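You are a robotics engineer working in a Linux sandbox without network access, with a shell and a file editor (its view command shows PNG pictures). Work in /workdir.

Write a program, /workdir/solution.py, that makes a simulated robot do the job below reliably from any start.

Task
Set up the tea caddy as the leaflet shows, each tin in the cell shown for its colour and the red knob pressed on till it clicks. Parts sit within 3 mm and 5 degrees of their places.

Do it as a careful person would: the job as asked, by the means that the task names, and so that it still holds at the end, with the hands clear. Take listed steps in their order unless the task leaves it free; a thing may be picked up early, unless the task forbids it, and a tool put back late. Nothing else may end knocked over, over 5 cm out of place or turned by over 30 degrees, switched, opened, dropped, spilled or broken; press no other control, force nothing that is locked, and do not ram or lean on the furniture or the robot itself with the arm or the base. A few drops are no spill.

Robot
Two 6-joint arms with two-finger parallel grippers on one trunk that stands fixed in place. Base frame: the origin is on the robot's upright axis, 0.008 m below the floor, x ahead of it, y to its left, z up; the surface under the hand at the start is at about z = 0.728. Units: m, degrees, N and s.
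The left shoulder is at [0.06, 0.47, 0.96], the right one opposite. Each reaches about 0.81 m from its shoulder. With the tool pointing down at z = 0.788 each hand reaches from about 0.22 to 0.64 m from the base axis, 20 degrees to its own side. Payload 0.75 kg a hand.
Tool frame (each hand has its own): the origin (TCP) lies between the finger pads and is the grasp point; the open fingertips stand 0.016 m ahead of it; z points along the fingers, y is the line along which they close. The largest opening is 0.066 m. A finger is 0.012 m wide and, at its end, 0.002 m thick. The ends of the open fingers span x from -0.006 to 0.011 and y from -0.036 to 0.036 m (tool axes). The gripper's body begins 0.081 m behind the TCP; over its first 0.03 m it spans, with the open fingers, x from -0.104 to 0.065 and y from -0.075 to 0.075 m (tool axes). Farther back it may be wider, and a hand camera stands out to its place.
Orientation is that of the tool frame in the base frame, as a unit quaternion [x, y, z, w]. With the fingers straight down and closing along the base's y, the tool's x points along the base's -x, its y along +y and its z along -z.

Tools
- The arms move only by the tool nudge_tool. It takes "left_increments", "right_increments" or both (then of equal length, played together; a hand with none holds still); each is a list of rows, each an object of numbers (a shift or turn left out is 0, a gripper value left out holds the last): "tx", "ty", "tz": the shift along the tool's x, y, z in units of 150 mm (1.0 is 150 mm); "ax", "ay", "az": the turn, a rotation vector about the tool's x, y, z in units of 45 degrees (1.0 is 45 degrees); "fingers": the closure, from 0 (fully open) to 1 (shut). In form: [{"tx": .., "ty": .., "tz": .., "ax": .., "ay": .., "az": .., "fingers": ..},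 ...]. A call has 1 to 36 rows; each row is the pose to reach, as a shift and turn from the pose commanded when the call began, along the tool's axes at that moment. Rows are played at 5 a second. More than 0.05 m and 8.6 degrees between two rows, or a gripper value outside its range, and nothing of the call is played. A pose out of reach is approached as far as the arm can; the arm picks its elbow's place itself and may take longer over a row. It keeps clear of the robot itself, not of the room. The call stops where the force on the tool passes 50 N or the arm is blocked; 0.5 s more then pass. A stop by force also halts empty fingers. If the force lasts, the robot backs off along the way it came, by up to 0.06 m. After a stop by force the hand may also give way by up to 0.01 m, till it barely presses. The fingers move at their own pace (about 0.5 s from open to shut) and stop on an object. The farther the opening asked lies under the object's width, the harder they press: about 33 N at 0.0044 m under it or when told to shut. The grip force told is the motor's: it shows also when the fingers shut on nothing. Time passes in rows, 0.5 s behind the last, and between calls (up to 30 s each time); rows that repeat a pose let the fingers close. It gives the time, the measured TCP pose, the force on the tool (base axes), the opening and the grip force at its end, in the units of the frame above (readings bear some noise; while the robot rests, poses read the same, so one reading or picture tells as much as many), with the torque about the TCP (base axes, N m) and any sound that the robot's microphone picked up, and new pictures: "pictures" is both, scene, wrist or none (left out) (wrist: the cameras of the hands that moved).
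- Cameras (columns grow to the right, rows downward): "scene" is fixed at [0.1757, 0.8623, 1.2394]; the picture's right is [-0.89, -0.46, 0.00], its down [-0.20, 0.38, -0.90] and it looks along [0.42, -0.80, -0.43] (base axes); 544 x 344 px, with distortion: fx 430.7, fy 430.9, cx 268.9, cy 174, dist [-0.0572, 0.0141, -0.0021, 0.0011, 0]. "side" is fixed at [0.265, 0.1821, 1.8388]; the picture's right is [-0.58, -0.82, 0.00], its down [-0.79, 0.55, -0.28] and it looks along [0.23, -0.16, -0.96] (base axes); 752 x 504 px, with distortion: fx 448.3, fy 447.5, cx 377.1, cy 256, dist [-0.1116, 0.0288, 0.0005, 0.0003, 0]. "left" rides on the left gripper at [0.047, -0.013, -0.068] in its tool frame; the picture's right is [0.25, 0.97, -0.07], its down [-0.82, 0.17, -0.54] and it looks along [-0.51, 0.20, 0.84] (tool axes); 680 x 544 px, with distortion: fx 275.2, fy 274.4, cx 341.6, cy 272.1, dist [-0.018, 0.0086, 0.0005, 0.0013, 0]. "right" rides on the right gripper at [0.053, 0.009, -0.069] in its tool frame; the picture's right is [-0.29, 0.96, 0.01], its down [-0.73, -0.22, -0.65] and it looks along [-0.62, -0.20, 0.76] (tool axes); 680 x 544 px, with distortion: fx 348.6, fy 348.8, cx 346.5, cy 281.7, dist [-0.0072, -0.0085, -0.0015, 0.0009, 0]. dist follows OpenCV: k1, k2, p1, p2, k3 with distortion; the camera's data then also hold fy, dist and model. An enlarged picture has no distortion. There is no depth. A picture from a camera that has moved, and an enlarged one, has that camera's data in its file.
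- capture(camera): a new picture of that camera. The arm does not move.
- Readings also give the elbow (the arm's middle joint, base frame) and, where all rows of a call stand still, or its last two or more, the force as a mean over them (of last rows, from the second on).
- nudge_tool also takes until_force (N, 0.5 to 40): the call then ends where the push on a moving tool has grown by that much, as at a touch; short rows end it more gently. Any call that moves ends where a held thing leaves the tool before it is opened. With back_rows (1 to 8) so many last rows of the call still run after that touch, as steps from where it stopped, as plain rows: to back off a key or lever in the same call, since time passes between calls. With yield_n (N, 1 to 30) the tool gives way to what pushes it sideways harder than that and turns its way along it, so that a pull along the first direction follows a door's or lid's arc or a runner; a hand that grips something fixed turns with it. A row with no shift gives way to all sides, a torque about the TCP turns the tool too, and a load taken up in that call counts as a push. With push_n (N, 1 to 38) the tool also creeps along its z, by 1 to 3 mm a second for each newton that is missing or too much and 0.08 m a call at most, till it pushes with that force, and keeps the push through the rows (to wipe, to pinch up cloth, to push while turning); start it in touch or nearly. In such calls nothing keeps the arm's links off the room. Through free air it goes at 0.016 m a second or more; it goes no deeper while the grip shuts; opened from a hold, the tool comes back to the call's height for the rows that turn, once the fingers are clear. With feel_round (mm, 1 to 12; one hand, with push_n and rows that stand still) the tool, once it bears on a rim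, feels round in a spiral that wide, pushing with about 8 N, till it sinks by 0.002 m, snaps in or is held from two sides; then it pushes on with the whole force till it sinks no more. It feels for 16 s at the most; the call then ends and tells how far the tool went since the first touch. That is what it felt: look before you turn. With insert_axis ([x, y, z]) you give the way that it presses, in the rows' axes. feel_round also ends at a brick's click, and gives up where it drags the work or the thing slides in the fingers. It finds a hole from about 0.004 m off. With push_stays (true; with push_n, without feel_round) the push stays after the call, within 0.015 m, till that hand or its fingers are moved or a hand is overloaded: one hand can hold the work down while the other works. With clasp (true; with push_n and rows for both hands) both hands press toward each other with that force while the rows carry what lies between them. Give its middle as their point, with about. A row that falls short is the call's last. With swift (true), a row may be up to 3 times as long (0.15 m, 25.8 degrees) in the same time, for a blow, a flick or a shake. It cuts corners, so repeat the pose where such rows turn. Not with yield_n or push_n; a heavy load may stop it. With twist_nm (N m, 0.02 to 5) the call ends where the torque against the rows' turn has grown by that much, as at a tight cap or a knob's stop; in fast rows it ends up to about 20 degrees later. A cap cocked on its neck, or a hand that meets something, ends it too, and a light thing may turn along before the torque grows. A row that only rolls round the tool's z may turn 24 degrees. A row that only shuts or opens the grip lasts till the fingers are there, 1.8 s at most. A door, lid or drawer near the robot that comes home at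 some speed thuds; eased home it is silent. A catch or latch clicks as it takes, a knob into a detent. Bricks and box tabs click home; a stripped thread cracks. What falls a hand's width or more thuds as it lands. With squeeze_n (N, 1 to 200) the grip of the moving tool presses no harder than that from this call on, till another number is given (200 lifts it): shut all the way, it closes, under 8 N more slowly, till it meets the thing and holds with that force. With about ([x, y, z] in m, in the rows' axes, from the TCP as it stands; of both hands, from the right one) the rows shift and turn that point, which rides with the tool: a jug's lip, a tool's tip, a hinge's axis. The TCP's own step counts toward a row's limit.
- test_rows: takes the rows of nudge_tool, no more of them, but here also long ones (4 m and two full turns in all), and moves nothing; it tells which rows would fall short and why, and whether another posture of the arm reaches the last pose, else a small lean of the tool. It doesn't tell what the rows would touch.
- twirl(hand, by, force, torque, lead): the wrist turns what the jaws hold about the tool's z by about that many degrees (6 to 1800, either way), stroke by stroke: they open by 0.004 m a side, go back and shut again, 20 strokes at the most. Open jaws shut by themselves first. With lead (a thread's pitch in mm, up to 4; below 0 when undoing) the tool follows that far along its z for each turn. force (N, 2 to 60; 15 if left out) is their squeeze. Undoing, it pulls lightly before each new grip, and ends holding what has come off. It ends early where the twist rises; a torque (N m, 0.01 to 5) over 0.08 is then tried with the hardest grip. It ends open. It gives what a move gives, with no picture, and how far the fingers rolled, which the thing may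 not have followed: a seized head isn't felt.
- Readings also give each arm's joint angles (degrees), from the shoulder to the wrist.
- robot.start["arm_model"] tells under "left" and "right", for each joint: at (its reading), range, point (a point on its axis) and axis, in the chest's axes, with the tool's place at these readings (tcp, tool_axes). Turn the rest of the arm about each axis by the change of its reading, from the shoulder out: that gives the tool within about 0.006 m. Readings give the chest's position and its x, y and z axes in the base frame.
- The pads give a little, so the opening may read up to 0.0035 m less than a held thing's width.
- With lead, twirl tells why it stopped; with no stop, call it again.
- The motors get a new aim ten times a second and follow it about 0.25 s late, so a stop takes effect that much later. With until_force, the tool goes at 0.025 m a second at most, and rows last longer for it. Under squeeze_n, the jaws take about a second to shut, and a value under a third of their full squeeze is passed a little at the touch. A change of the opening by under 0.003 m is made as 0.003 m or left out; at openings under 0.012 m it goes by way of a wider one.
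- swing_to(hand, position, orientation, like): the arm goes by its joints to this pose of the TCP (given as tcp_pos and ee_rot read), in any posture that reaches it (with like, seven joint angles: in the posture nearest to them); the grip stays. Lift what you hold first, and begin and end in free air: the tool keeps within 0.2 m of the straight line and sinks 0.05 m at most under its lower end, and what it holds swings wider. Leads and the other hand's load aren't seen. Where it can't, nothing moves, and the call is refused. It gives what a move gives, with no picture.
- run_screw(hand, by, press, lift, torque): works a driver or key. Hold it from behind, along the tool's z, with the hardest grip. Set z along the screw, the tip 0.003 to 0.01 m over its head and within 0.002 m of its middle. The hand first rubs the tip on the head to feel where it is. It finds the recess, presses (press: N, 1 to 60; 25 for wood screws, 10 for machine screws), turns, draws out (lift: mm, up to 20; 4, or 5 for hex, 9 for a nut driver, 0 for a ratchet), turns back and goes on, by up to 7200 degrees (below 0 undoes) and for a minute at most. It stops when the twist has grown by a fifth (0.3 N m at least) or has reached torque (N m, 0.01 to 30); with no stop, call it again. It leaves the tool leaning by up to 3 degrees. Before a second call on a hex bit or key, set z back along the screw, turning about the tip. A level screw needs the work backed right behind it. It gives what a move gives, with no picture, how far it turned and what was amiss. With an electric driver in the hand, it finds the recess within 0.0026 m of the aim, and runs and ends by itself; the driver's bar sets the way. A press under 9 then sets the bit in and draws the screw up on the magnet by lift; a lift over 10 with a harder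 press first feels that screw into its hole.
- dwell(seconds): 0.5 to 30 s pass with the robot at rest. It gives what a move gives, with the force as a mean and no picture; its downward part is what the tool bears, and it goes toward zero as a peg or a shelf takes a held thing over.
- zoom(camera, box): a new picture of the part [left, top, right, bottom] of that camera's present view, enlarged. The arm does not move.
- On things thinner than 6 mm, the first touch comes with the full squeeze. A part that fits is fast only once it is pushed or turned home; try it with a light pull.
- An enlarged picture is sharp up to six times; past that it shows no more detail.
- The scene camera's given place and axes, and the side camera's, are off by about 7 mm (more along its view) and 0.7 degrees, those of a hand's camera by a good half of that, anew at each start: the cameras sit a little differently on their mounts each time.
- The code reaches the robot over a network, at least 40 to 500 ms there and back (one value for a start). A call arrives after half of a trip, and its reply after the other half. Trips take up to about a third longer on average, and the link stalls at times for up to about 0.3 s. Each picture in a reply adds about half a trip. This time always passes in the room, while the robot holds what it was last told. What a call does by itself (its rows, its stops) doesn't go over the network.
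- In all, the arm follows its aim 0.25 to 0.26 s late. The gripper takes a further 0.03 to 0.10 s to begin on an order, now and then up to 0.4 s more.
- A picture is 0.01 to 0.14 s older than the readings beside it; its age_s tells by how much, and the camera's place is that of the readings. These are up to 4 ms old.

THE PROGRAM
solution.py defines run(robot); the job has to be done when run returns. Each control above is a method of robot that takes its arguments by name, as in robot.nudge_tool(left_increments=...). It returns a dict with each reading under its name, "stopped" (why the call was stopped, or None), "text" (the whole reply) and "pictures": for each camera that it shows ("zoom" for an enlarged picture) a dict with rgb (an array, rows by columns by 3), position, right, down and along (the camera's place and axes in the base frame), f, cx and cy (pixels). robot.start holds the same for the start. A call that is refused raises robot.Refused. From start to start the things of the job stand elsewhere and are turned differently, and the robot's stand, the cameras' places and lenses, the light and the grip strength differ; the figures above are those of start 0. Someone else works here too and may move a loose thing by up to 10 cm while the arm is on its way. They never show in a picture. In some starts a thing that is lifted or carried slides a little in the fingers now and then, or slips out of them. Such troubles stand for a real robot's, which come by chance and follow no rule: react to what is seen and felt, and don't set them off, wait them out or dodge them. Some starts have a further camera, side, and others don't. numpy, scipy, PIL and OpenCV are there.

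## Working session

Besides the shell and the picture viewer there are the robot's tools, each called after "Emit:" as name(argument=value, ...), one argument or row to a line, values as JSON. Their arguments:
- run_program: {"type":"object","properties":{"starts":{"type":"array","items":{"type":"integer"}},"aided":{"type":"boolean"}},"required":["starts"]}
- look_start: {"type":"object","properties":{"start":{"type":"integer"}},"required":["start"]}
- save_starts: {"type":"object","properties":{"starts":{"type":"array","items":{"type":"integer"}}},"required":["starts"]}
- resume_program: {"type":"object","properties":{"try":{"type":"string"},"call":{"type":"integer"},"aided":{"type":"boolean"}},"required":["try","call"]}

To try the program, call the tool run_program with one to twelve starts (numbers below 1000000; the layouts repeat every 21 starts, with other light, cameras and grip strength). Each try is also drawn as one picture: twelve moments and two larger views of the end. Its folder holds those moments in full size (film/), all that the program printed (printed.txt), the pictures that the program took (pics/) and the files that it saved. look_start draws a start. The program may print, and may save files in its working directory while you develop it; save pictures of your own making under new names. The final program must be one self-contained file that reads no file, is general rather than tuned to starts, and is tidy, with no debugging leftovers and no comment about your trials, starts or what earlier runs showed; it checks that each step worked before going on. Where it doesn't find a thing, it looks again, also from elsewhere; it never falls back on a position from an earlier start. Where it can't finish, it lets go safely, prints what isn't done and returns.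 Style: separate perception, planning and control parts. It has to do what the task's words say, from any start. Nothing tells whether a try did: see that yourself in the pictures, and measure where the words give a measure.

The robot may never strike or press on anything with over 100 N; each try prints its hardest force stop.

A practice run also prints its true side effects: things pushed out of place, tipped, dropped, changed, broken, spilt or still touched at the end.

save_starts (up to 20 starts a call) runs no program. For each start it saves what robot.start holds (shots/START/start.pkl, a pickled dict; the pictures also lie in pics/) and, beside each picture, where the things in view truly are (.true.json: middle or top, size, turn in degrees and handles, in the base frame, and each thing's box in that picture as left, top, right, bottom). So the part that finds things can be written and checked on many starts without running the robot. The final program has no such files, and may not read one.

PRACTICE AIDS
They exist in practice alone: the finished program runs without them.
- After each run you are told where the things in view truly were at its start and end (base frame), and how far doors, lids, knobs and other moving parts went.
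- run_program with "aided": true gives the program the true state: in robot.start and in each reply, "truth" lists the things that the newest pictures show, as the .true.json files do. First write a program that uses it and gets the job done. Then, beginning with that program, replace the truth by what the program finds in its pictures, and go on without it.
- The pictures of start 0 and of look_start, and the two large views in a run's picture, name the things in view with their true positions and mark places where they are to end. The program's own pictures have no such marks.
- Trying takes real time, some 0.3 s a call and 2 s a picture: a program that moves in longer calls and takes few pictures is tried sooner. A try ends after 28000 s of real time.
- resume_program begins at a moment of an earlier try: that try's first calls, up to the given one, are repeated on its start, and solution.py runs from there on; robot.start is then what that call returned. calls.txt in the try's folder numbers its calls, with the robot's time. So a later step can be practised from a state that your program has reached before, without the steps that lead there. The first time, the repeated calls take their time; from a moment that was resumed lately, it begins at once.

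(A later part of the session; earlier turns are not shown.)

Emit:
run_program(
  starts=[294,296,297,299,301,303,305,306,308,309,311,312],
  aided=true,
)

```text
start 294: the program ran to its end; ended at 850 s after 526 calls; force stops 0; side effects: none; picture: runs/043_start294/film.png
truly, at the start (base frame, m): tea caddy middle [0.593, -0.031, 0.812], turned -86.0 degrees; short divider middle [0.392, 0.352, 0.76], turned -93.0 degrees; short divider middle [0.435, 0.35, 0.76], turned -93.0 degrees; short divider middle [0.477, 0.348, 0.76], turned -93.0 degrees; long divider middle [0.52, 0.346, 0.76], turned -93.0 degrees; tea menu card middle [0.562, 0.344, 0.798], turned -93.0 degrees; assam tea tin middle [0.436, -0.408, 0.774], turned -80.0 degrees; green tea tin middle [0.694, -0.243, 0.774], turned -101.0 degrees; chamomile tea tin middle [0.569, -0.23, 0.774], turned -109.0 degrees; mint tea tin middle [0.544, -0.38, 0.774], turned -92.0 degrees; rooibos tea tin middle [0.514, -0.31, 0.774], turned -72.0 degrees; berry tea tin middle [0.353, -0.251, 0.774], turned -64.0 degrees; jasmine tea tin middle [0.63, -0.431, 0.774], turned -91.0 degrees; chai tea tin middle [0.68, -0.339, 0.774], turned -92.0 degrees; caddy handle middle [0.407, 0.02, 0.754], turned 167.0 degrees; handle knob middle [0.484, -0.215, 0.739], turned -127.0 degrees
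truly, at the end (base frame, m): tea caddy middle [0.284, 0.032, 0.812], turned -89.0 degrees; short divider middle [0.279, -0.037, 0.76], turned 1.0 degrees; short divider middle [0.278, 0.032, 0.76], turned 1.0 degrees; short divider middle [0.277, 0.101, 0.76], turned -179.0 degrees; long divider middle [0.277, 0.031, 0.76], turned -89.0 degrees; tea menu card middle [0.291, 0.377, 0.734], turned -69.0 degrees; assam tea tin middle [0.436, -0.408, 0.774], turned -80.0 degrees; green tea tin middle [0.694, -0.243, 0.774], turned -101.0 degrees; chamomile tea tin middle [0.569, -0.23, 0.774], turned -109.0 degrees; mint tea tin middle [0.544, -0.38, 0.774], turned -92.0 degrees; rooibos tea tin middle [0.514, -0.31, 0.774], turned -72.0 degrees; berry tea tin middle [0.353, -0.251, 0.774], turned -64.0 degrees; jasmine tea tin middle [0.63, -0.431, 0.774], turned -91.0 degrees; chai tea tin middle [0.68, -0.339, 0.774], turned -92.0 degrees; caddy handle middle [0.407, 0.02, 0.754], turned 167.0 degrees; handle knob middle [0.484, -0.215, 0.739], turned -127.0 degrees
93 TEST. travel<hover<fetch<slot_in| 152 DROP play<follow<move_by<withdraw<fet| 245 TEST. move_by<withdraw<fetch<slot_in| 350  long divider doesn't go in. insert<slot_in| 371  long divider has swivelled in the fingers. track_held<align<insert<slot_in| 417  card unseen. track<track<track_held<align<ins| 423  card unseen. track<track<track_held<align<ins| 430  card unseen. track<track<track_held<align<ins| 435  card unseen. check_hold<pass_on<plan_plate<sl| 477 no grip for the card. plan_lift<pass_on<plan_plate<slo| 484 no grip for the card. plan_lift<pass_on<plan_plate<slo| 493 no grip for the card. plan_lift<pass_on<plan_plate<slo| 502 no grip for the card. plan_lift<pass_on<plan_plate<slo| 511 no grip for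 the card. plan_lift<pass_on<plan_plate<slo| 520 no grip for the card. plan_lift<pass_on<plan_plate<slo| GAVE UP JUDGE n=5 worst long divider 1.1

start 296: the program ran to its end; ended at 1851 s after 1175 calls; force stops 0; side effects: tea tin6 was dropped, not set down; tea tin2 was dropped, not set down; tea tin1 was dropped, not set down; picture: runs/043_start296/film.png
truly, at the start (base frame, m): tea caddy middle [0.6, 0.033, 0.803], turned -107.0 degrees; short divider middle [0.471, 0.421, 0.753], turned -105.0 degrees; short divider middle [0.511, 0.411, 0.753], turned -105.0 degrees; short divider middle [0.55, 0.4, 0.753], turned -105.0 degrees; long divider middle [0.589, 0.389, 0.753], turned -105.0 degrees; tea menu card middle [0.628, 0.378, 0.789], turned -105.0 degrees; assam tea tin middle [0.53, -0.171, 0.766], turned -107.0 degrees; green tea tin middle [0.571, -0.383, 0.766], turned -109.0 degrees; chamomile tea tin middle [0.439, -0.347, 0.766], turned -49.0 degrees; mint tea tin middle [0.726, -0.233, 0.766], turned -131.0 degrees; rooibos tea tin middle [0.747, -0.349, 0.766], turned -117.0 degrees; berry tea tin middle [0.631, -0.163, 0.766], turned -63.0 degrees; jasmine tea tin middle [0.437, -0.26, 0.766], turned -119.0 degrees; chai tea tin middle [0.557, -0.261, 0.766], turned -82.0 degrees; caddy handle middle [0.446, 0.045, 0.747], turned 176.0 degrees; handle knob middle [0.414, -0.19, 0.733], turned -103.0 degrees
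truly, at the end (base frame, m): tea caddy middle [0.3, 0.02, 0.802], turned -91.0 degrees; short divider middle [0.293, -0.047, 0.753], turned 179.0 degrees; short divider middle [0.294, 0.02, 0.753], turned 179.0 degrees; short divider middle [0.295, 0.086, 0.753], turned 179.0 degrees; long divider middle [0.293, 0.02, 0.753], turned -91.0 degrees; tea menu card middle [0.371, 0.018, 0.812], turned -91.0 degrees; assam tea tin middle [0.263, 0.119, 0.774], turned -78.0 degrees; green tea tin middle [0.263, 0.052, 0.774], turned 152.0 degrees; chamomile tea tin middle [0.261, -0.014, 0.774], turned 111.0 degrees; mint tea tin middle [0.259, -0.079, 0.774], turned 123.0 degrees; rooibos tea tin middle [0.328, 0.117, 0.774], turned -87.0 degrees; berry tea tin middle [0.328, 0.052, 0.774], turned -63.0 degrees; jasmine tea tin middle [0.327, -0.014, 0.774], turned -103.0 degrees; chai tea tin middle [0.326, -0.081, 0.774], turned 158.0 degrees; caddy handle middle [0.293, 0.016, 0.859], turned 179.0 degrees; handle knob middle [0.296, 0.182, 0.859], turned 179.0 degrees
103 TEST. travel<hover<fetch<slot_in| 238 TEST. travel<hover<fetch<slot_in| 496 TEST. travel<hover<fetch<lower_tin<sta| 661 TEST. travel<hover<fetch<lower_tin<sta| 698  green tin unseen. track<park<plan_small<lower_tin<| 746 TEST. travel<hover<fetch<lower_tin<sta| 882 TEST. move_by<withdraw<fetch<thread_ro| 1006 TEST. travel<hover<fetch<park<plan_sma| 1016  knob lies another way round. size_up<reach_for<pick<fetch<par| 1026  knob lies another way round. size_up<reach_for<pick<fetch<par| 1055 a pose was out of reach. play<feed<park<plan_small<fit_kn| 1071  knob lies another way round. size_up<reach_for<pick<fetch<par| 1083  knob lies another way round. size_up<reach_for<pick<fetch<par| DONE 1171 JUDGE n=16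 worst rod 2.7 tinbelief 0.6

start 297: the program ran to its end; ended at 560 s after 309 calls; force stops 0; side effects: none; picture: runs/043_start297/film.png
truly, at the start (base frame, m): tea caddy middle [0.598, 0.059, 0.79], turned -105.0 degrees; short divider middle [0.495, 0.379, 0.745], turned -82.0 degrees; short divider middle [0.533, 0.378, 0.745], turned -82.0 degrees; short divider middle [0.568, 0.4, 0.745], turned -82.0 degrees; long divider middle [0.607, 0.388, 0.745], turned -82.0 degrees; tea menu card middle [0.644, 0.393, 0.778], turned -82.0 degrees; assam tea tin middle [0.612, -0.118, 0.757], turned -117.0 degrees; green tea tin middle [0.391, -0.284, 0.757], turned -118.0 degrees; chamomile tea tin middle [0.484, -0.338, 0.757], turned -111.0 degrees; mint tea tin middle [0.523, -0.252, 0.757], turned -150.0 degrees; rooibos tea tin middle [0.471, -0.094, 0.757], turned -99.0 degrees; berry tea tin middle [0.613, -0.269, 0.757], turned -126.0 degrees; jasmine tea tin middle [0.637, -0.378, 0.757], turned -136.0 degrees; chai tea tin middle [0.344, -0.161, 0.757], turned -119.0 degrees; caddy handle middle [0.463, 0.111, 0.739], turned -7.0 degrees; handle knob middle [0.434, -0.161, 0.727], turned -106.0 degrees
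truly, at the end (base frame, m): tea caddy middle [0.301, 0.026, 0.79], turned -90.0 degrees; short divider middle [0.494, 0.379, 0.745], turned -81.0 degrees; short divider middle [0.532, 0.378, 0.745], turned -82.0 degrees; short divider middle [0.567, 0.4, 0.745], turned -82.0 degrees; long divider middle [0.606, 0.388, 0.745], turned -82.0 degrees; tea menu card middle [0.643, 0.394, 0.778], turned -82.0 degrees; assam tea tin middle [0.612, -0.118, 0.757], turned -117.0 degrees; green tea tin middle [0.391, -0.284, 0.757], turned -118.0 degrees; chamomile tea tin middle [0.484, -0.338, 0.757], turned -111.0 degrees; mint tea tin middle [0.523, -0.252, 0.757], turned -150.0 degrees; rooibos tea tin middle [0.471, -0.094, 0.757], turned -99.0 degrees; berry tea tin middle [0.613, -0.269, 0.757], turned -126.0 degrees; jasmine tea tin middle [0.637, -0.378, 0.757], turned -136.0 degrees; chai tea tin middle [0.303, -0.199, 0.757], turned -119.0 degrees; caddy handle middle [0.463, 0.111, 0.739], turned -7.0 degrees; handle knob middle [0.434, -0.161, 0.727], turned -106.0 degrees
52 TEST. move_by<withdraw<fetch<park<clea| 126 TEST. move_by<withdraw<fetch<slot_in| 168 no grip for the short divider. plan_lift<pass_on<plan_plate<slo| 183  short divider unseen. take<pick<pass_on<plan_plate<slo| 196 something is in the right hand's way. settle<reach_for<pick<pass_on<pl| 245  short divider unseen. take<pick<pass_on<plan_plate<slo| 255 no grip for the short divider. plan_lift<pass_on<plan_plate<slo| 275  short divider unseen. take<pick<pass_on<plan_plate<slo| 293 something is in the right hand's way. settle<reach_for<pick<fetch<slot| 303 no grip for the short divider. plan_lift<pass_on<plan_plate<slo| GAVE UP JUDGE n=2 worst caddy 170.9

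start 299: the program ran to its end; ended at 1041 s after 650 calls; force stops 0; side effects: none; picture: runs/043_start299/film.png
truly, at the start (base frame, m): tea caddy middle [0.595, 0.037, 0.805], turned -85.0 degrees; short divider middle [0.477, 0.41, 0.756], turned -97.0 degrees; short divider middle [0.516, 0.405, 0.756], turned -97.0 degrees; short divider middle [0.556, 0.395, 0.756], turned -96.0 degrees; long divider middle [0.596, 0.392, 0.756], turned -98.0 degrees; tea menu card middle [0.636, 0.39, 0.792], turned -97.0 degrees; assam tea tin middle [0.576, -0.336, 0.768], turned -106.0 degrees; green tea tin middle [0.69, -0.16, 0.768], turned -83.0 degrees; chamomile tea tin middle [0.703, -0.347, 0.768], turned -98.0 degrees; mint tea tin middle [0.605, -0.151, 0.768], turned -124.0 degrees; rooibos tea tin middle [0.52, -0.19, 0.768], turned -90.0 degrees; berry tea tin middle [0.47, -0.251, 0.768], turned -32.0 degrees; jasmine tea tin middle [0.385, -0.266, 0.768], turned -161.0 degrees; chai tea tin middle [0.542, -0.263, 0.768], turned -109.0 degrees; caddy handle middle [0.432, 0.097, 0.75], turned -2.0 degrees; handle knob middle [0.397, -0.116, 0.736], turned -109.0 degrees
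truly, at the end (base frame, m): tea caddy middle [0.287, 0.02, 0.805], turned -90.0 degrees; short divider middle [0.282, -0.045, 0.756], turned -180.0 degrees; short divider middle [0.281, 0.02, 0.756], turned 0.0 degrees; short divider middle [0.281, 0.085, 0.756], turned 0.0 degrees; long divider middle [0.281, 0.019, 0.756], turned -90.0 degrees; tea menu card middle [0.357, 0.02, 0.814], turned -90.0 degrees; assam tea tin middle [0.576, -0.336, 0.768], turned -106.0 degrees; green tea tin middle [0.594, -0.46, 0.768], turned -23.0 degrees; chamomile tea tin middle [0.703, -0.347, 0.768], turned -98.0 degrees; mint tea tin middle [0.455, -0.378, 0.768], turned -109.0 degrees; rooibos tea tin middle [0.314, 0.117, 0.777], turned 164.0 degrees; berry tea tin middle [0.695, -0.015, 0.75], turned 133.0 degrees; jasmine tea tin middle [0.385, -0.266, 0.768], turned -161.0 degrees; chai tea tin middle [0.542, -0.263, 0.768], turned -109.0 degrees; caddy handle middle [0.432, 0.097, 0.75], turned -2.0 degrees; handle knob middle [0.427, -0.183, 0.736], turned -116.0 degrees
59 TEST. travel<hover<fetch<park<clear_be| 115 TEST. move_by<withdraw<fetch<slot_in| 290 TEST. travel<hover<fetch<slot_in| 425 TEST. travel<hover<fetch<lower_tin<sta| 526 TEST. travel<hover<fetch<lower_tin<sta| 533  right hand can't get at the purple tin. plan_access<plan_small<lower_tin| 540  right hand can't get at the purple tin. plan_access<plan_small<lower_tin| 549  right hand can't get at the purple tin. plan_access<plan_small<lower_tin| 558  right hand can't get at the purple tin. plan_access<plan_small<lower_tin| 567  right hand can't get at the purple tin. plan_access<plan_small<lower_tin| 618 a pose was out of reach. play<follow<travel<hover<reach_f| 625  right hand can't get at the purple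 tin. plan_access<plan_small<lower_tin| 635  right hand can't get at the purple tin. plan_access<plan_small<lower_tin| 644  right hand can't get at the purple tin. plan_access<plan_small<lower_tin| GAVE UP JUDGE n=7 worst short divider 1.0 tinbelief 0.4

start 301: the program ran to its end; ended at 1586 s after 947 calls; force stops 0; side effects: none; picture: runs/043_start301/film.png
truly, at the start (base frame, m): tea caddy middle [0.582, 0.062, 0.786], turned -76.0 degrees; short divider middle [0.405, 0.376, 0.741], turned -101.0 degrees; short divider middle [0.441, 0.369, 0.741], turned -101.0 degrees; short divider middle [0.477, 0.358, 0.741], turned -102.0 degrees; long divider middle [0.514, 0.354, 0.741], turned -101.0 degrees; tea menu card middle [0.55, 0.347, 0.774], turned -101.0 degrees; assam tea tin middle [0.546, -0.196, 0.752], turned -123.0 degrees; green tea tin middle [0.58, -0.391, 0.752], turned -59.0 degrees; chamomile tea tin middle [0.682, -0.277, 0.752], turned -85.0 degrees; mint tea tin middle [0.639, -0.408, 0.752], turned -60.0 degrees; rooibos tea tin middle [0.585, -0.303, 0.752], turned -97.0 degrees; berry tea tin middle [0.365, -0.263, 0.752], turned -41.0 degrees; jasmine tea tin middle [0.633, -0.198, 0.752], turned -125.0 degrees; chai tea tin middle [0.493, -0.287, 0.752], turned -93.0 degrees; caddy handle middle [0.405, 0.023, 0.735], turned 176.0 degrees; handle knob middle [0.428, -0.155, 0.723], turned -73.0 degrees
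truly, at the end (base frame, m): tea caddy middle [0.277, 0.02, 0.786], turned -90.0 degrees; short divider middle [0.271, -0.04, 0.741], turned 180.0 degrees; short divider middle [0.271, 0.02, 0.741], turned 180.0 degrees; short divider middle [0.272, 0.081, 0.741], turned 180.0 degrees; long divider middle [0.272, 0.021, 0.741], turned 90.0 degrees; tea menu card middle [0.344, 0.02, 0.794], turned -90.0 degrees; assam tea tin middle [0.243, 0.111, 0.76], turned -32.0 degrees; green tea tin middle [0.242, 0.051, 0.76], turned -29.0 degrees; chamomile tea tin middle [0.241, -0.009, 0.76], turned 49.0 degrees; mint tea tin middle [0.241, -0.071, 0.76], turned -105.0 degrees; rooibos tea tin middle [0.302, 0.111, 0.76], turned -52.0 degrees; berry tea tin middle [0.3, 0.052, 0.76], turned -11.0 degrees; jasmine tea tin middle [0.3, -0.01, 0.76], turned 152.0 degrees; chai tea tin middle [0.301, -0.071, 0.76], turned 146.0 degrees; caddy handle middle [0.271, 0.017, 0.837], turned 180.0 degrees; handle knob middle [0.271, 0.168, 0.837], turned 0.0 degrees
92 TEST. travel<hover<fetch<slot_in| 245 TEST. travel<hover<fetch<slot_in| 348  red tin unseen. size_up<reach_for<pick<fetch<low| 401 TEST. travel<hover<fetch<lower_tin<sta| 459 TEST. move_by<withdraw<fetch<lower_tin| 685 TEST. move_by<withdraw<fetch<lower_tin| 741 TEST. travel<hover<fetch<thread_rod| 855 TEST. travel<hover<fetch<park<plan_sma| DONE 943 JUDGE n=16 worst purple tin 2.3 tinbelief 0.7

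start 303: the program ran to its end; ended at 1851 s after 1191 calls; force stops 0; side effects: none; picture: runs/043_start303/film.png
truly, at the start (base frame, m): tea caddy middle [0.579, -0.058, 0.797], turned -88.0 degrees; short divider middle [0.513, 0.28, 0.746], turned -74.0 degrees; short divider middle [0.554, 0.291, 0.746], turned -74.0 degrees; short divider middle [0.594, 0.303, 0.746], turned -74.0 degrees; long divider middle [0.634, 0.315, 0.746], turned -74.0 degrees; tea menu card middle [0.675, 0.326, 0.783], turned -74.0 degrees; assam tea tin middle [0.403, -0.461, 0.759], turned -131.0 degrees; green tea tin middle [0.663, -0.379, 0.759], turned -148.0 degrees; chamomile tea tin middle [0.36, -0.304, 0.759], turned -60.0 degrees; mint tea tin middle [0.569, -0.262, 0.759], turned -103.0 degrees; rooibos tea tin middle [0.444, -0.201, 0.759], turned -94.0 degrees; berry tea tin middle [0.487, -0.465, 0.759], turned -81.0 degrees; jasmine tea tin middle [0.72, -0.225, 0.759], turned -110.0 degrees; chai tea tin middle [0.52, -0.361, 0.759], turned -109.0 degrees; caddy handle middle [0.418, 0.016, 0.739], turned -169.0 degrees; handle knob middle [0.434, -0.285, 0.725], turned -94.0 degrees
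truly, at the end (base frame, m): tea caddy middle [0.279, 0.002, 0.797], turned -91.0 degrees; short divider middle [0.272, -0.067, 0.746], turned 179.0 degrees; short divider middle [0.273, 0.002, 0.746], turned -1.0 degrees; short divider middle [0.274, 0.07, 0.746], turned 179.0 degrees; long divider middle [0.274, 0.002, 0.746], turned -91.0 degrees; tea menu card middle [0.353, 0.0, 0.806], turned -90.0 degrees; assam tea tin middle [0.241, 0.105, 0.767], turned 82.0 degrees; green tea tin middle [0.24, 0.037, 0.767], turned 166.0 degrees; chamomile tea tin middle [0.24, -0.031, 0.767], turned 165.0 degrees; mint tea tin middle [0.238, -0.101, 0.767], turned -162.0 degrees; rooibos tea tin middle [0.305, 0.102, 0.767], turned -66.0 degrees; berry tea tin middle [0.308, 0.035, 0.767], turned 175.0 degrees; jasmine tea tin middle [0.308, -0.032, 0.767], turned -108.0 degrees; chai tea tin middle [0.306, -0.101, 0.767], turned 146.0 degrees; caddy handle middle [0.274, -0.002, 0.855], turned 0.0 degrees; handle knob middle [0.277, 0.258, 0.725], turned -176.0 degrees
100 TEST. move_by<withdraw<fetch<slot_in| 236 TEST. travel<hover<fetch<slot_in| 396 TEST. travel<hover<fetch<lower_tin<sta| 564 TEST. move_by<withdraw<fetch<lower_tin| 619 TEST. travel<hover<fetch<lower_tin<sta| 687 DROP play<follow<travel<hover<fetch<l| 824 TEST. travel<hover<fetch<thread_rod| 842  rod unseen. take<pick<fetch<thread_rod| 861 DROP play<follow<travel<hover<fetch<t| 974 TEST. travel<hover<fetch<park<plan_sma| 984  knob unseen. track<size_up<reach_for<pick<fet| 994  knob lies another way round. size_up<reach_for<pick<fetch<par| 1004  knob unseen. track<size_up<reach_for<pick<fet| 1016  knob unseen. track<size_up<reach_for<pick<fet| 1028  knob lies another way round. size_up<reach_for<pick<fetch<par|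 1040  knob unseen. track<size_up<reach_for<pick<fet| 1052  knob unseen. track<size_up<reach_for<pick<fet| 1171  knob doesn't go onto the rod. slip_on<fit_knob| 1182  knob has swivelled in the fingers. track_held<align<fit_knob| GAVE UP JUDGE n=15 worst orange tin 3.8 tinbelief 3.1

start 305: the program ran to its end; ended at 1617 s after 1104 calls; force stops 0; side effects: none; picture: runs/043_start305/film.png
truly, at the start (base frame, m): tea caddy middle [0.617, 0.07, 0.802], turned -84.0 degrees; short divider middle [0.451, 0.394, 0.751], turned -63.0 degrees; short divider middle [0.488, 0.413, 0.751], turned -63.0 degrees; short divider middle [0.526, 0.433, 0.751], turned -63.0 degrees; long divider middle [0.564, 0.452, 0.751], turned -63.0 degrees; tea menu card middle [0.601, 0.472, 0.788], turned -63.0 degrees; assam tea tin middle [0.447, -0.298, 0.764], turned -131.0 degrees; green tea tin middle [0.653, -0.339, 0.764], turned -111.0 degrees; chamomile tea tin middle [0.753, -0.227, 0.764], turned -58.0 degrees; mint tea tin middle [0.379, -0.19, 0.764], turned -98.0 degrees; rooibos tea tin middle [0.585, -0.221, 0.764], turned -52.0 degrees; berry tea tin middle [0.693, -0.133, 0.764], turned -88.0 degrees; jasmine tea tin middle [0.662, -0.246, 0.764], turned -100.0 degrees; chai tea tin middle [0.544, -0.128, 0.764], turned -79.0 degrees; caddy handle middle [0.43, 0.054, 0.744], turned -159.0 degrees; handle knob middle [0.464, -0.196, 0.73], turned -116.0 degrees
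truly, at the end (base frame, m): tea caddy middle [0.282, 0.021, 0.802], turned -91.0 degrees; short divider middle [0.275, -0.048, 0.751], turned 179.0 degrees; short divider middle [0.276, 0.021, 0.751], turned -1.0 degrees; short divider middle [0.277, 0.09, 0.751], turned 179.0 degrees; long divider middle [0.276, 0.021, 0.751], turned -91.0 degrees; tea menu card middle [0.358, 0.02, 0.812], turned -91.0 degrees; assam tea tin middle [0.244, 0.123, 0.772], turned -85.0 degrees; green tea tin middle [0.242, 0.055, 0.772], turned -96.0 degrees; chamomile tea tin middle [0.24, -0.012, 0.772], turned 124.0 degrees; mint tea tin middle [0.24, -0.082, 0.772], turned 168.0 degrees; rooibos tea tin middle [0.311, 0.125, 0.772], turned -161.0 degrees; berry tea tin middle [0.311, 0.056, 0.772], turned -88.0 degrees; jasmine tea tin middle [0.31, -0.013, 0.772], turned -71.0 degrees; chai tea tin middle [0.308, -0.082, 0.772], turned -167.0 degrees; caddy handle middle [0.275, 0.017, 0.861], turned -1.0 degrees; handle knob middle [0.278, 0.189, 0.861], turned -1.0 degrees
53 DROP play<follow<travel<hover<fetch<p| 124 TEST. travel<hover<fetch<slot_in| 259 TEST. travel<hover<fetch<slot_in| 357 TEST. travel<hover<fetch<lower_tin<sta| 520 TEST. move_by<withdraw<fetch<lower_tin| 698 TEST. travel<hover<fetch<park<plan_sma| 798 DROP play<follow<travel<hover<fetch<l| 876 TEST. move_by<withdraw<fetch<thread_ro| 1001 TEST. move_by<withdraw<fetch<park<plan| 1011  knob lies another way round. size_up<reach_for<pick<fetch<par| DONE 1100 JUDGE n=16 worst orange tin 2.0 tinbelief 0.7

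start 306: the program ran to its end; ended at 2373 s after 1560 calls; force stops 0; side effects: tea tin4 was dropped, not set down; tea tin1 was dropped, not set down; tea tin6 was dropped, not set down; tea long was dropped, not set down; picture: runs/043_start306/film.png
truly, at the start (base frame, m): tea caddy middle [0.597, -0.041, 0.808], turned -93.0 degrees; short divider middle [0.448, 0.277, 0.756], turned -79.0 degrees; short divider middle [0.49, 0.285, 0.756], turned -79.0 degrees; short divider middle [0.532, 0.293, 0.756], turned -79.0 degrees; long divider middle [0.574, 0.3, 0.756], turned -79.0 degrees; tea menu card middle [0.616, 0.308, 0.794], turned -79.0 degrees; assam tea tin middle [0.501, -0.354, 0.77], turned -121.0 degrees; green tea tin middle [0.492, -0.47, 0.77], turned -83.0 degrees; chamomile tea tin middle [0.487, -0.268, 0.77], turned -84.0 degrees; mint tea tin middle [0.698, -0.383, 0.77], turned -106.0 degrees; rooibos tea tin middle [0.299, -0.291, 0.77], turned -77.0 degrees; berry tea tin middle [0.627, -0.272, 0.77], turned -113.0 degrees; jasmine tea tin middle [0.408, -0.341, 0.77], turned -135.0 degrees; chai tea tin middle [0.738, -0.315, 0.77], turned -96.0 degrees; caddy handle middle [0.418, 0.001, 0.75], turned 171.0 degrees; handle knob middle [0.428, -0.228, 0.736], turned -87.0 degrees
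truly, at the end (base frame, m): 
89 TEST. move_by<withdraw<fetch<slot_in| 239 TEST. travel<hover<fetch<slot_in| 355 TEST. travel<hover<fetch<lower_tin<sta| 523 TEST. travel<hover<fetch<lower_tin<sta| 643 TEST. travel<hover<fetch<lower_tin<sta| 842 TEST. travel<hover<fetch<thread_rod| 981 TEST. travel<hover<fetch<park<plan_sma| 1106  knob doesn't go onto the rod. slip_on<fit_knob| 1181  knob doesn't go onto the rod. slip_on<fit_knob| 1292  knob doesn't go onto the rod. slip_on<fit_knob| 1395  knob doesn't go onto the rod. slip_on<fit_knob| 1496  knob doesn't go onto the rod. slip_on<fit_knob| 1519  knob lies another way round. size_up<reach_for<pick<fetch<fit| 1530  knob lies another way round. size_up<reach_for<pick<fetch<par| 1542  knob unseen. track<size_up<reach_for<pick<fet| 1553  knob lies another way round. size_up<reach_for<pick<fetch<fit| GAVE UP nojudge ValueError('matmul: Input operand 1 has a mismatch in its co

start 308: the program ran to its end; ended at 1599 s after 1022 calls; force stops 0; side effects: tea tin1 was dropped, not set down; tea tin2 was dropped, not set down; tea tin3 was dropped, not set down; picture: runs/043_start308/film.png
truly, at the start (base frame, m): tea caddy middle [0.588, -0.034, 0.805], turned -101.0 degrees; short divider middle [0.4, 0.203, 0.759], turned -64.0 degrees; short divider middle [0.432, 0.226, 0.759], turned -64.0 degrees; short divider middle [0.466, 0.243, 0.759], turned -64.0 degrees; long divider middle [0.501, 0.26, 0.759], turned -64.0 degrees; tea menu card middle [0.535, 0.277, 0.793], turned -64.0 degrees; assam tea tin middle [0.385, -0.289, 0.771], turned -103.0 degrees; green tea tin middle [0.627, -0.341, 0.771], turned -106.0 degrees; chamomile tea tin middle [0.354, -0.346, 0.771], turned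 -105.0 degrees; mint tea tin middle [0.621, -0.273, 0.771], turned -126.0 degrees; rooibos tea tin middle [0.648, -0.452, 0.771], turned -114.0 degrees; berry tea tin middle [0.499, -0.358, 0.771], turned -79.0 degrees; jasmine tea tin middle [0.53, -0.294, 0.771], turned -102.0 degrees; chai tea tin middle [0.56, -0.453, 0.771], turned -107.0 degrees; caddy handle middle [0.412, -0.064, 0.753], turned 172.0 degrees; handle knob middle [0.528, -0.212, 0.74], turned -84.0 degrees
truly, at the end (base frame, m): tea caddy middle [0.282, 0.02, 0.805], turned -90.0 degrees; short divider middle [0.276, -0.042, 0.759], turned 0.0 degrees; short divider middle [0.276, 0.02, 0.759], turned 0.0 degrees; short divider middle [0.275, 0.082, 0.759], turned 0.0 degrees; long divider middle [0.275, 0.02, 0.759], turned -90.0 degrees; tea menu card middle [0.35, 0.021, 0.814], turned -90.0 degrees; assam tea tin middle [0.244, 0.114, 0.778], turned -73.0 degrees; green tea tin middle [0.244, 0.051, 0.778], turned 31.0 degrees; chamomile tea tin middle [0.246, -0.01, 0.778], turned -23.0 degrees; mint tea tin middle [0.245, -0.074, 0.778], turned -53.0 degrees; rooibos tea tin middle [0.308, 0.113, 0.778], turned -69.0 degrees; berry tea tin middle [0.308, 0.052, 0.778], turned -68.0 degrees; jasmine tea tin middle [0.307, -0.011, 0.778], turned -87.0 degrees; chai tea tin middle [0.307, -0.074, 0.778], turned 164.0 degrees; caddy handle middle [0.275, 0.017, 0.859], turned 0.0 degrees; handle knob middle [0.275, 0.173, 0.859], turned 0.0 degrees
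101 TEST. travel<hover<fetch<slot_in| 120  short divider has swivelled in the fingers. track_held<pass_on<plan_plate<sl| 254 DROP play<follow<move_by<withdraw<fet| 576 TEST. travel<hover<fetch<lower_tin<sta| 649 TEST. travel<hover<fetch<lower_tin<sta| 746 TEST. travel<hover<fetch<lower_tin<sta| 805 TEST. travel<hover<fetch<thread_rod| 923 TEST. move_by<withdraw<fetch<park<plan| DONE 1018 JUDGE n=16 worst knob 4.9 tinbelief 1.7

start 309: the program ran to its end; ended at 1580 s after 1064 calls; force stops 0; side effects: none; picture: runs/043_start309/film.png
truly, at the start (base frame, m): tea caddy middle [0.566, -0.054, 0.797], turned -88.0 degrees; short divider middle [0.376, 0.236, 0.746], turned -71.0 degrees; short divider middle [0.416, 0.25, 0.746], turned -71.0 degrees; short divider middle [0.456, 0.264, 0.746], turned -71.0 degrees; long divider middle [0.496, 0.278, 0.746], turned -71.0 degrees; tea menu card middle [0.536, 0.291, 0.783], turned -71.0 degrees; assam tea tin middle [0.27, -0.369, 0.759], turned -112.0 degrees; green tea tin middle [0.352, -0.31, 0.759], turned -117.0 degrees; chamomile tea tin middle [0.48, -0.374, 0.759], turned -105.0 degrees; mint tea tin middle [0.709, -0.309, 0.759], turned -138.0 degrees; rooibos tea tin middle [0.519, -0.26, 0.759], turned -72.0 degrees; berry tea tin middle [0.675, -0.421, 0.759], turned -79.0 degrees; jasmine tea tin middle [0.597, -0.311, 0.759], turned -127.0 degrees; chai tea tin middle [0.582, -0.511, 0.759], turned -102.0 degrees; caddy handle middle [0.425, -0.041, 0.739], turned 170.0 degrees; handle knob middle [0.357, -0.233, 0.725], turned -119.0 degrees
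truly, at the end (base frame, m): tea caddy middle [0.285, 0.005, 0.797], turned -90.0 degrees; short divider middle [0.279, -0.064, 0.746], turned -180.0 degrees; short divider middle [0.279, 0.004, 0.746], turned 0.0 degrees; short divider middle [0.279, 0.073, 0.746], turned 0.0 degrees; long divider middle [0.279, 0.004, 0.746], turned -90.0 degrees; tea menu card middle [0.359, 0.005, 0.807], turned -90.0 degrees; assam tea tin middle [0.245, 0.108, 0.768], turned -63.0 degrees; green tea tin middle [0.245, 0.038, 0.768], turned -103.0 degrees; chamomile tea tin middle [0.245, -0.029, 0.768], turned -82.0 degrees; mint tea tin middle [0.245, -0.098, 0.768], turned 117.0 degrees; rooibos tea tin middle [0.313, 0.107, 0.768], turned 63.0 degrees; berry tea tin middle [0.312, 0.039, 0.768], turned -50.0 degrees; jasmine tea tin middle [0.313, -0.03, 0.768], turned -112.0 degrees; chai tea tin middle [0.313, -0.099, 0.768], turned 168.0 degrees; caddy handle middle [0.278, 0.001, 0.856], turned 0.0 degrees; handle knob middle [0.278, 0.173, 0.856], turned -180.0 degrees
90 TEST. move_by<withdraw<fetch<slot_in| 251 TEST. travel<hover<fetch<slot_in| 496 TEST. move_by<withdraw<fetch<lower_tin| 618 TEST. move_by<withdraw<fetch<lower_tin| 721 TEST. travel<hover<fetch<lower_tin<sta| 839 TEST. travel<hover<fetch<thread_rod| 951  knob lies another way round. size_up<reach_for<pick<fetch<par| 968 TEST. move_by<withdraw<fetch<park<plan| DONE 1060 JUDGE n=16 worst purple tin 1.2 tinbelief 0.9

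start 311: the program ran to its end; ended at 2082 s after 1177 calls; force stops 0; side effects: none; picture: runs/043_start311/film.png
truly, at the start (base frame, m): tea caddy middle [0.582, -0.119, 0.805], turned -118.0 degrees; short divider middle [0.437, 0.273, 0.757], turned -95.0 degrees; short divider middle [0.476, 0.27, 0.757], turned -95.0 degrees; short divider middle [0.515, 0.267, 0.757], turned -95.0 degrees; long divider middle [0.554, 0.264, 0.757], turned -95.0 degrees; tea menu card middle [0.594, 0.261, 0.792], turned -95.0 degrees; assam tea tin middle [0.595, -0.309, 0.77], turned -99.0 degrees; green tea tin middle [0.712, -0.264, 0.77], turned -77.0 degrees; chamomile tea tin middle [0.615, -0.503, 0.77], turned -54.0 degrees; mint tea tin middle [0.337, -0.354, 0.77], turned -122.0 degrees; rooibos tea tin middle [0.374, -0.521, 0.77], turned -76.0 degrees; berry tea tin middle [0.48, -0.386, 0.77], turned -64.0 degrees; jasmine tea tin middle [0.671, -0.424, 0.77], turned -81.0 degrees; chai tea tin middle [0.565, -0.394, 0.77], turned -105.0 degrees; caddy handle middle [0.422, 0.0, 0.745], turned 153.0 degrees; handle knob middle [0.306, -0.22, 0.738], turned -117.0 degrees
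truly, at the end (base frame, m): tea caddy middle [0.292, 0.039, 0.805], turned -90.0 degrees; short divider middle [0.287, -0.025, 0.757], turned 0.0 degrees; short divider middle [0.286, 0.039, 0.757], turned 0.0 degrees; short divider middle [0.286, 0.103, 0.757], turned -180.0 degrees; long divider middle [0.286, 0.039, 0.757], turned -90.0 degrees; tea menu card middle [0.361, 0.039, 0.814], turned -90.0 degrees; assam tea tin middle [0.253, 0.134, 0.778], turned -54.0 degrees; green tea tin middle [0.254, 0.07, 0.778], turned -16.0 degrees; chamomile tea tin middle [0.255, 0.007, 0.778], turned 35.0 degrees; mint tea tin middle [0.256, -0.057, 0.778], turned 162.0 degrees; rooibos tea tin middle [0.318, 0.135, 0.778], turned 164.0 degrees; berry tea tin middle [0.318, 0.07, 0.778], turned 15.0 degrees; jasmine tea tin middle [0.318, 0.008, 0.778], turned -51.0 degrees; chai tea tin middle [0.318, -0.058, 0.778], turned 150.0 degrees; caddy handle middle [0.285, 0.035, 0.86], turned -180.0 degrees; handle knob middle [0.285, 0.195, 0.86], turned -180.0 degrees
95 TEST. move_by<withdraw<fetch<slot_in| 246 TEST. travel<hover<fetch<slot_in| 347 TEST. move_by<withdraw<fetch<lower_tin| 397 TEST. move_by<withdraw<fetch<lower_tin| 670 TEST. travel<hover<fetch<lower_tin<sta| 880 TEST. travel<hover<fetch<thread_rod| 1001 TEST. travel<hover<fetch<park<plan_sma| 1011  knob unseen. track<size_up<reach_for<pick<fet| 1022  knob unseen. track<size_up<reach_for<pick<fet| 1034  knob unseen. track<size_up<reach_for<pick<fet| 1047  knob unseen. track<size_up<reach_for<pick<fet| 1059  knob unseen. track<size_up<reach_for<pick<fet| 1071  knob unseen. track<size_up<reach_for<pick<fet| 1083  knob lies another way round. size_up<reach_for<pick<fetch<par| DONE 1173 JUDGE n=16 worst black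 tin 1.6 tinbelief 1.0

start 312: the program ran to its end; ended at 1665 s after 1065 calls; force stops 0; side effects: tea tin2 was dropped, not set down; tea tin5 was dropped, not set down; tea tin3 was dropped, not set down; picture: runs/043_start312/film.png
truly, at the start (base frame, m): tea caddy middle [0.575, 0.031, 0.793], turned -91.0 degrees; short divider middle [0.505, 0.353, 0.744], turned -85.0 degrees; short divider middle [0.544, 0.356, 0.744], turned -85.0 degrees; short divider middle [0.584, 0.359, 0.744], turned -85.0 degrees; long divider middle [0.624, 0.357, 0.744], turned -86.0 degrees; tea menu card middle [0.664, 0.365, 0.78], turned -85.0 degrees; assam tea tin middle [0.683, -0.362, 0.757], turned -132.0 degrees; green tea tin middle [0.438, -0.389, 0.757], turned -142.0 degrees; chamomile tea tin middle [0.709, -0.187, 0.757], turned -34.0 degrees; mint tea tin middle [0.634, -0.216, 0.757], turned -97.0 degrees; rooibos tea tin middle [0.51, -0.365, 0.757], turned -86.0 degrees; berry tea tin middle [0.496, -0.253, 0.757], turned -66.0 degrees; jasmine tea tin middle [0.335, -0.244, 0.757], turned -120.0 degrees; chai tea tin middle [0.612, -0.333, 0.757], turned -72.0 degrees; caddy handle middle [0.424, 0.015, 0.738], turned -173.0 degrees; handle knob middle [0.306, -0.024, 0.725], turned -73.0 degrees
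truly, at the end (base frame, m): tea caddy middle [0.285, -0.002, 0.793], turned -90.0 degrees; short divider middle [0.279, -0.066, 0.744], turned 0.0 degrees; short divider middle [0.279, -0.002, 0.744], turned 0.0 degrees; short divider middle [0.278, 0.063, 0.744], turned -180.0 degrees; long divider middle [0.279, -0.002, 0.744], turned -90.0 degrees; tea menu card middle [0.354, -0.002, 0.802], turned -90.0 degrees; assam tea tin middle [0.245, 0.094, 0.765], turned -87.0 degrees; green tea tin middle [0.247, 0.03, 0.765], turned -113.0 degrees; chamomile tea tin middle [0.247, -0.035, 0.765], turned 25.0 degrees; mint tea tin middle [0.248, -0.099, 0.765], turned -66.0 degrees; rooibos tea tin middle [0.31, 0.096, 0.765], turned 169.0 degrees; berry tea tin middle [0.312, 0.032, 0.765], turned -65.0 degrees; jasmine tea tin middle [0.313, -0.033, 0.765], turned -136.0 degrees; chai tea tin middle [0.312, -0.1, 0.765], turned -176.0 degrees; caddy handle middle [0.279, -0.005, 0.848], turned -179.0 degrees; handle knob middle [0.277, 0.157, 0.848], turned 1.0 degrees
55 TEST. travel<hover<fetch<park<clear_be| 72  knob lies another way round. size_up<reach_for<pick<fetch<par| 157 TEST. move_by<withdraw<fetch<slot_in| 324 TEST. move_by<withdraw<fetch<slot_in| 485 TEST. travel<hover<fetch<lower_tin<sta| 724 TEST. travel<hover<fetch<park<plan_sma| 784 TEST. travel<hover<fetch<lower_tin<sta| 813  teal tin has swivelled in the fingers. track_held<park<plan_small<lower| 882 TEST. travel<hover<fetch<thread_rod| DONE 1061 JUDGE n=16 worst rod 2.4 tinbelief 0.9
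```

```bash
cd /workdir && cp bak/solution_036.py solution.py && cat dev/plan.json | head -c 1500; echo; wc -l src/*.py
```

```text
{"294": {"drop": [["short", "travel", 0.51], ["long", "withdraw", 0.95], ["yellow tin", "travel", 0.36], ["red tin", "travel", 0.45], ["teal tin", "travel", 0.21], ["rod", "withdraw", 0.95], ["knob", "travel", 0.31]]}, "296": {"drop": [["short", "travel", 0.12], ["long", "travel", 0.36], ["green tin", "travel", 0.49], ["yellow tin", "travel", 0.23], ["white tin", "travel", 0.43], ["rod", "withdraw", 0.95], ["knob", "travel", 0.29]]}, "297": {"drop": [["short", "withdraw", 0.95], ["long", "travel", 0.15], ["purple tin", "withdraw", 0.95], ["black tin", "withdraw", 0.95], ["teal tin", "travel", 0.3], ["rod", "travel", 0.28], ["knob", "travel", 0.35]]}, "299": {"drop": [["short", "withdraw", 0.95], ["long", "travel", 0.33], ["purple tin", "travel", 0.47], ["orange tin", "travel", 0.25], ["black tin", "travel", 0.4], ["rod", "travel", 0.51], ["knob", "travel", 0.4]]}, "301": {"drop": [["short", "travel", 0.39], ["long", "travel", 0.38], ["white tin", "withdraw", 0.95], ["purple tin", "travel", 0.33], ["teal tin", "withdraw", 0.95], ["rod", "travel", 0.55], ["knob", "travel", 0.38]]}, "303": {"drop": [["short", "withdraw", 0.95], ["long", "travel", 0.53], ["red tin", "withdraw", 0.95], ["green tin", "travel", 0.28], ["purple tin", "travel", 0.46], ["rod", "travel", 0.22], ["knob", "travel", 0.41]]}, "305": {"drop": [["short", "travel", 0.4], ["long", "travel", 0.42], ["yellow tin", "travel", 0.18], ["orange tin", "travel", 0.24], ["white tin", "withdraw", 0.95], ["rod", "withdraw"
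   115 src/a_geometry.py
   174 src/b_shapes.py
    72 src/c_parts.py
   104 src/d_kinematics.py
    90 src/d_world.py
   245 src/e_vision.py
   380 src/f_finding.py
    97 src/g_calibration.py
   119 src/g_tracking.py
   543 src/h_planning.py
   215 src/i_control.py
   302 src/j_skills.py
   510 src/k_job.py
  2966 total
```

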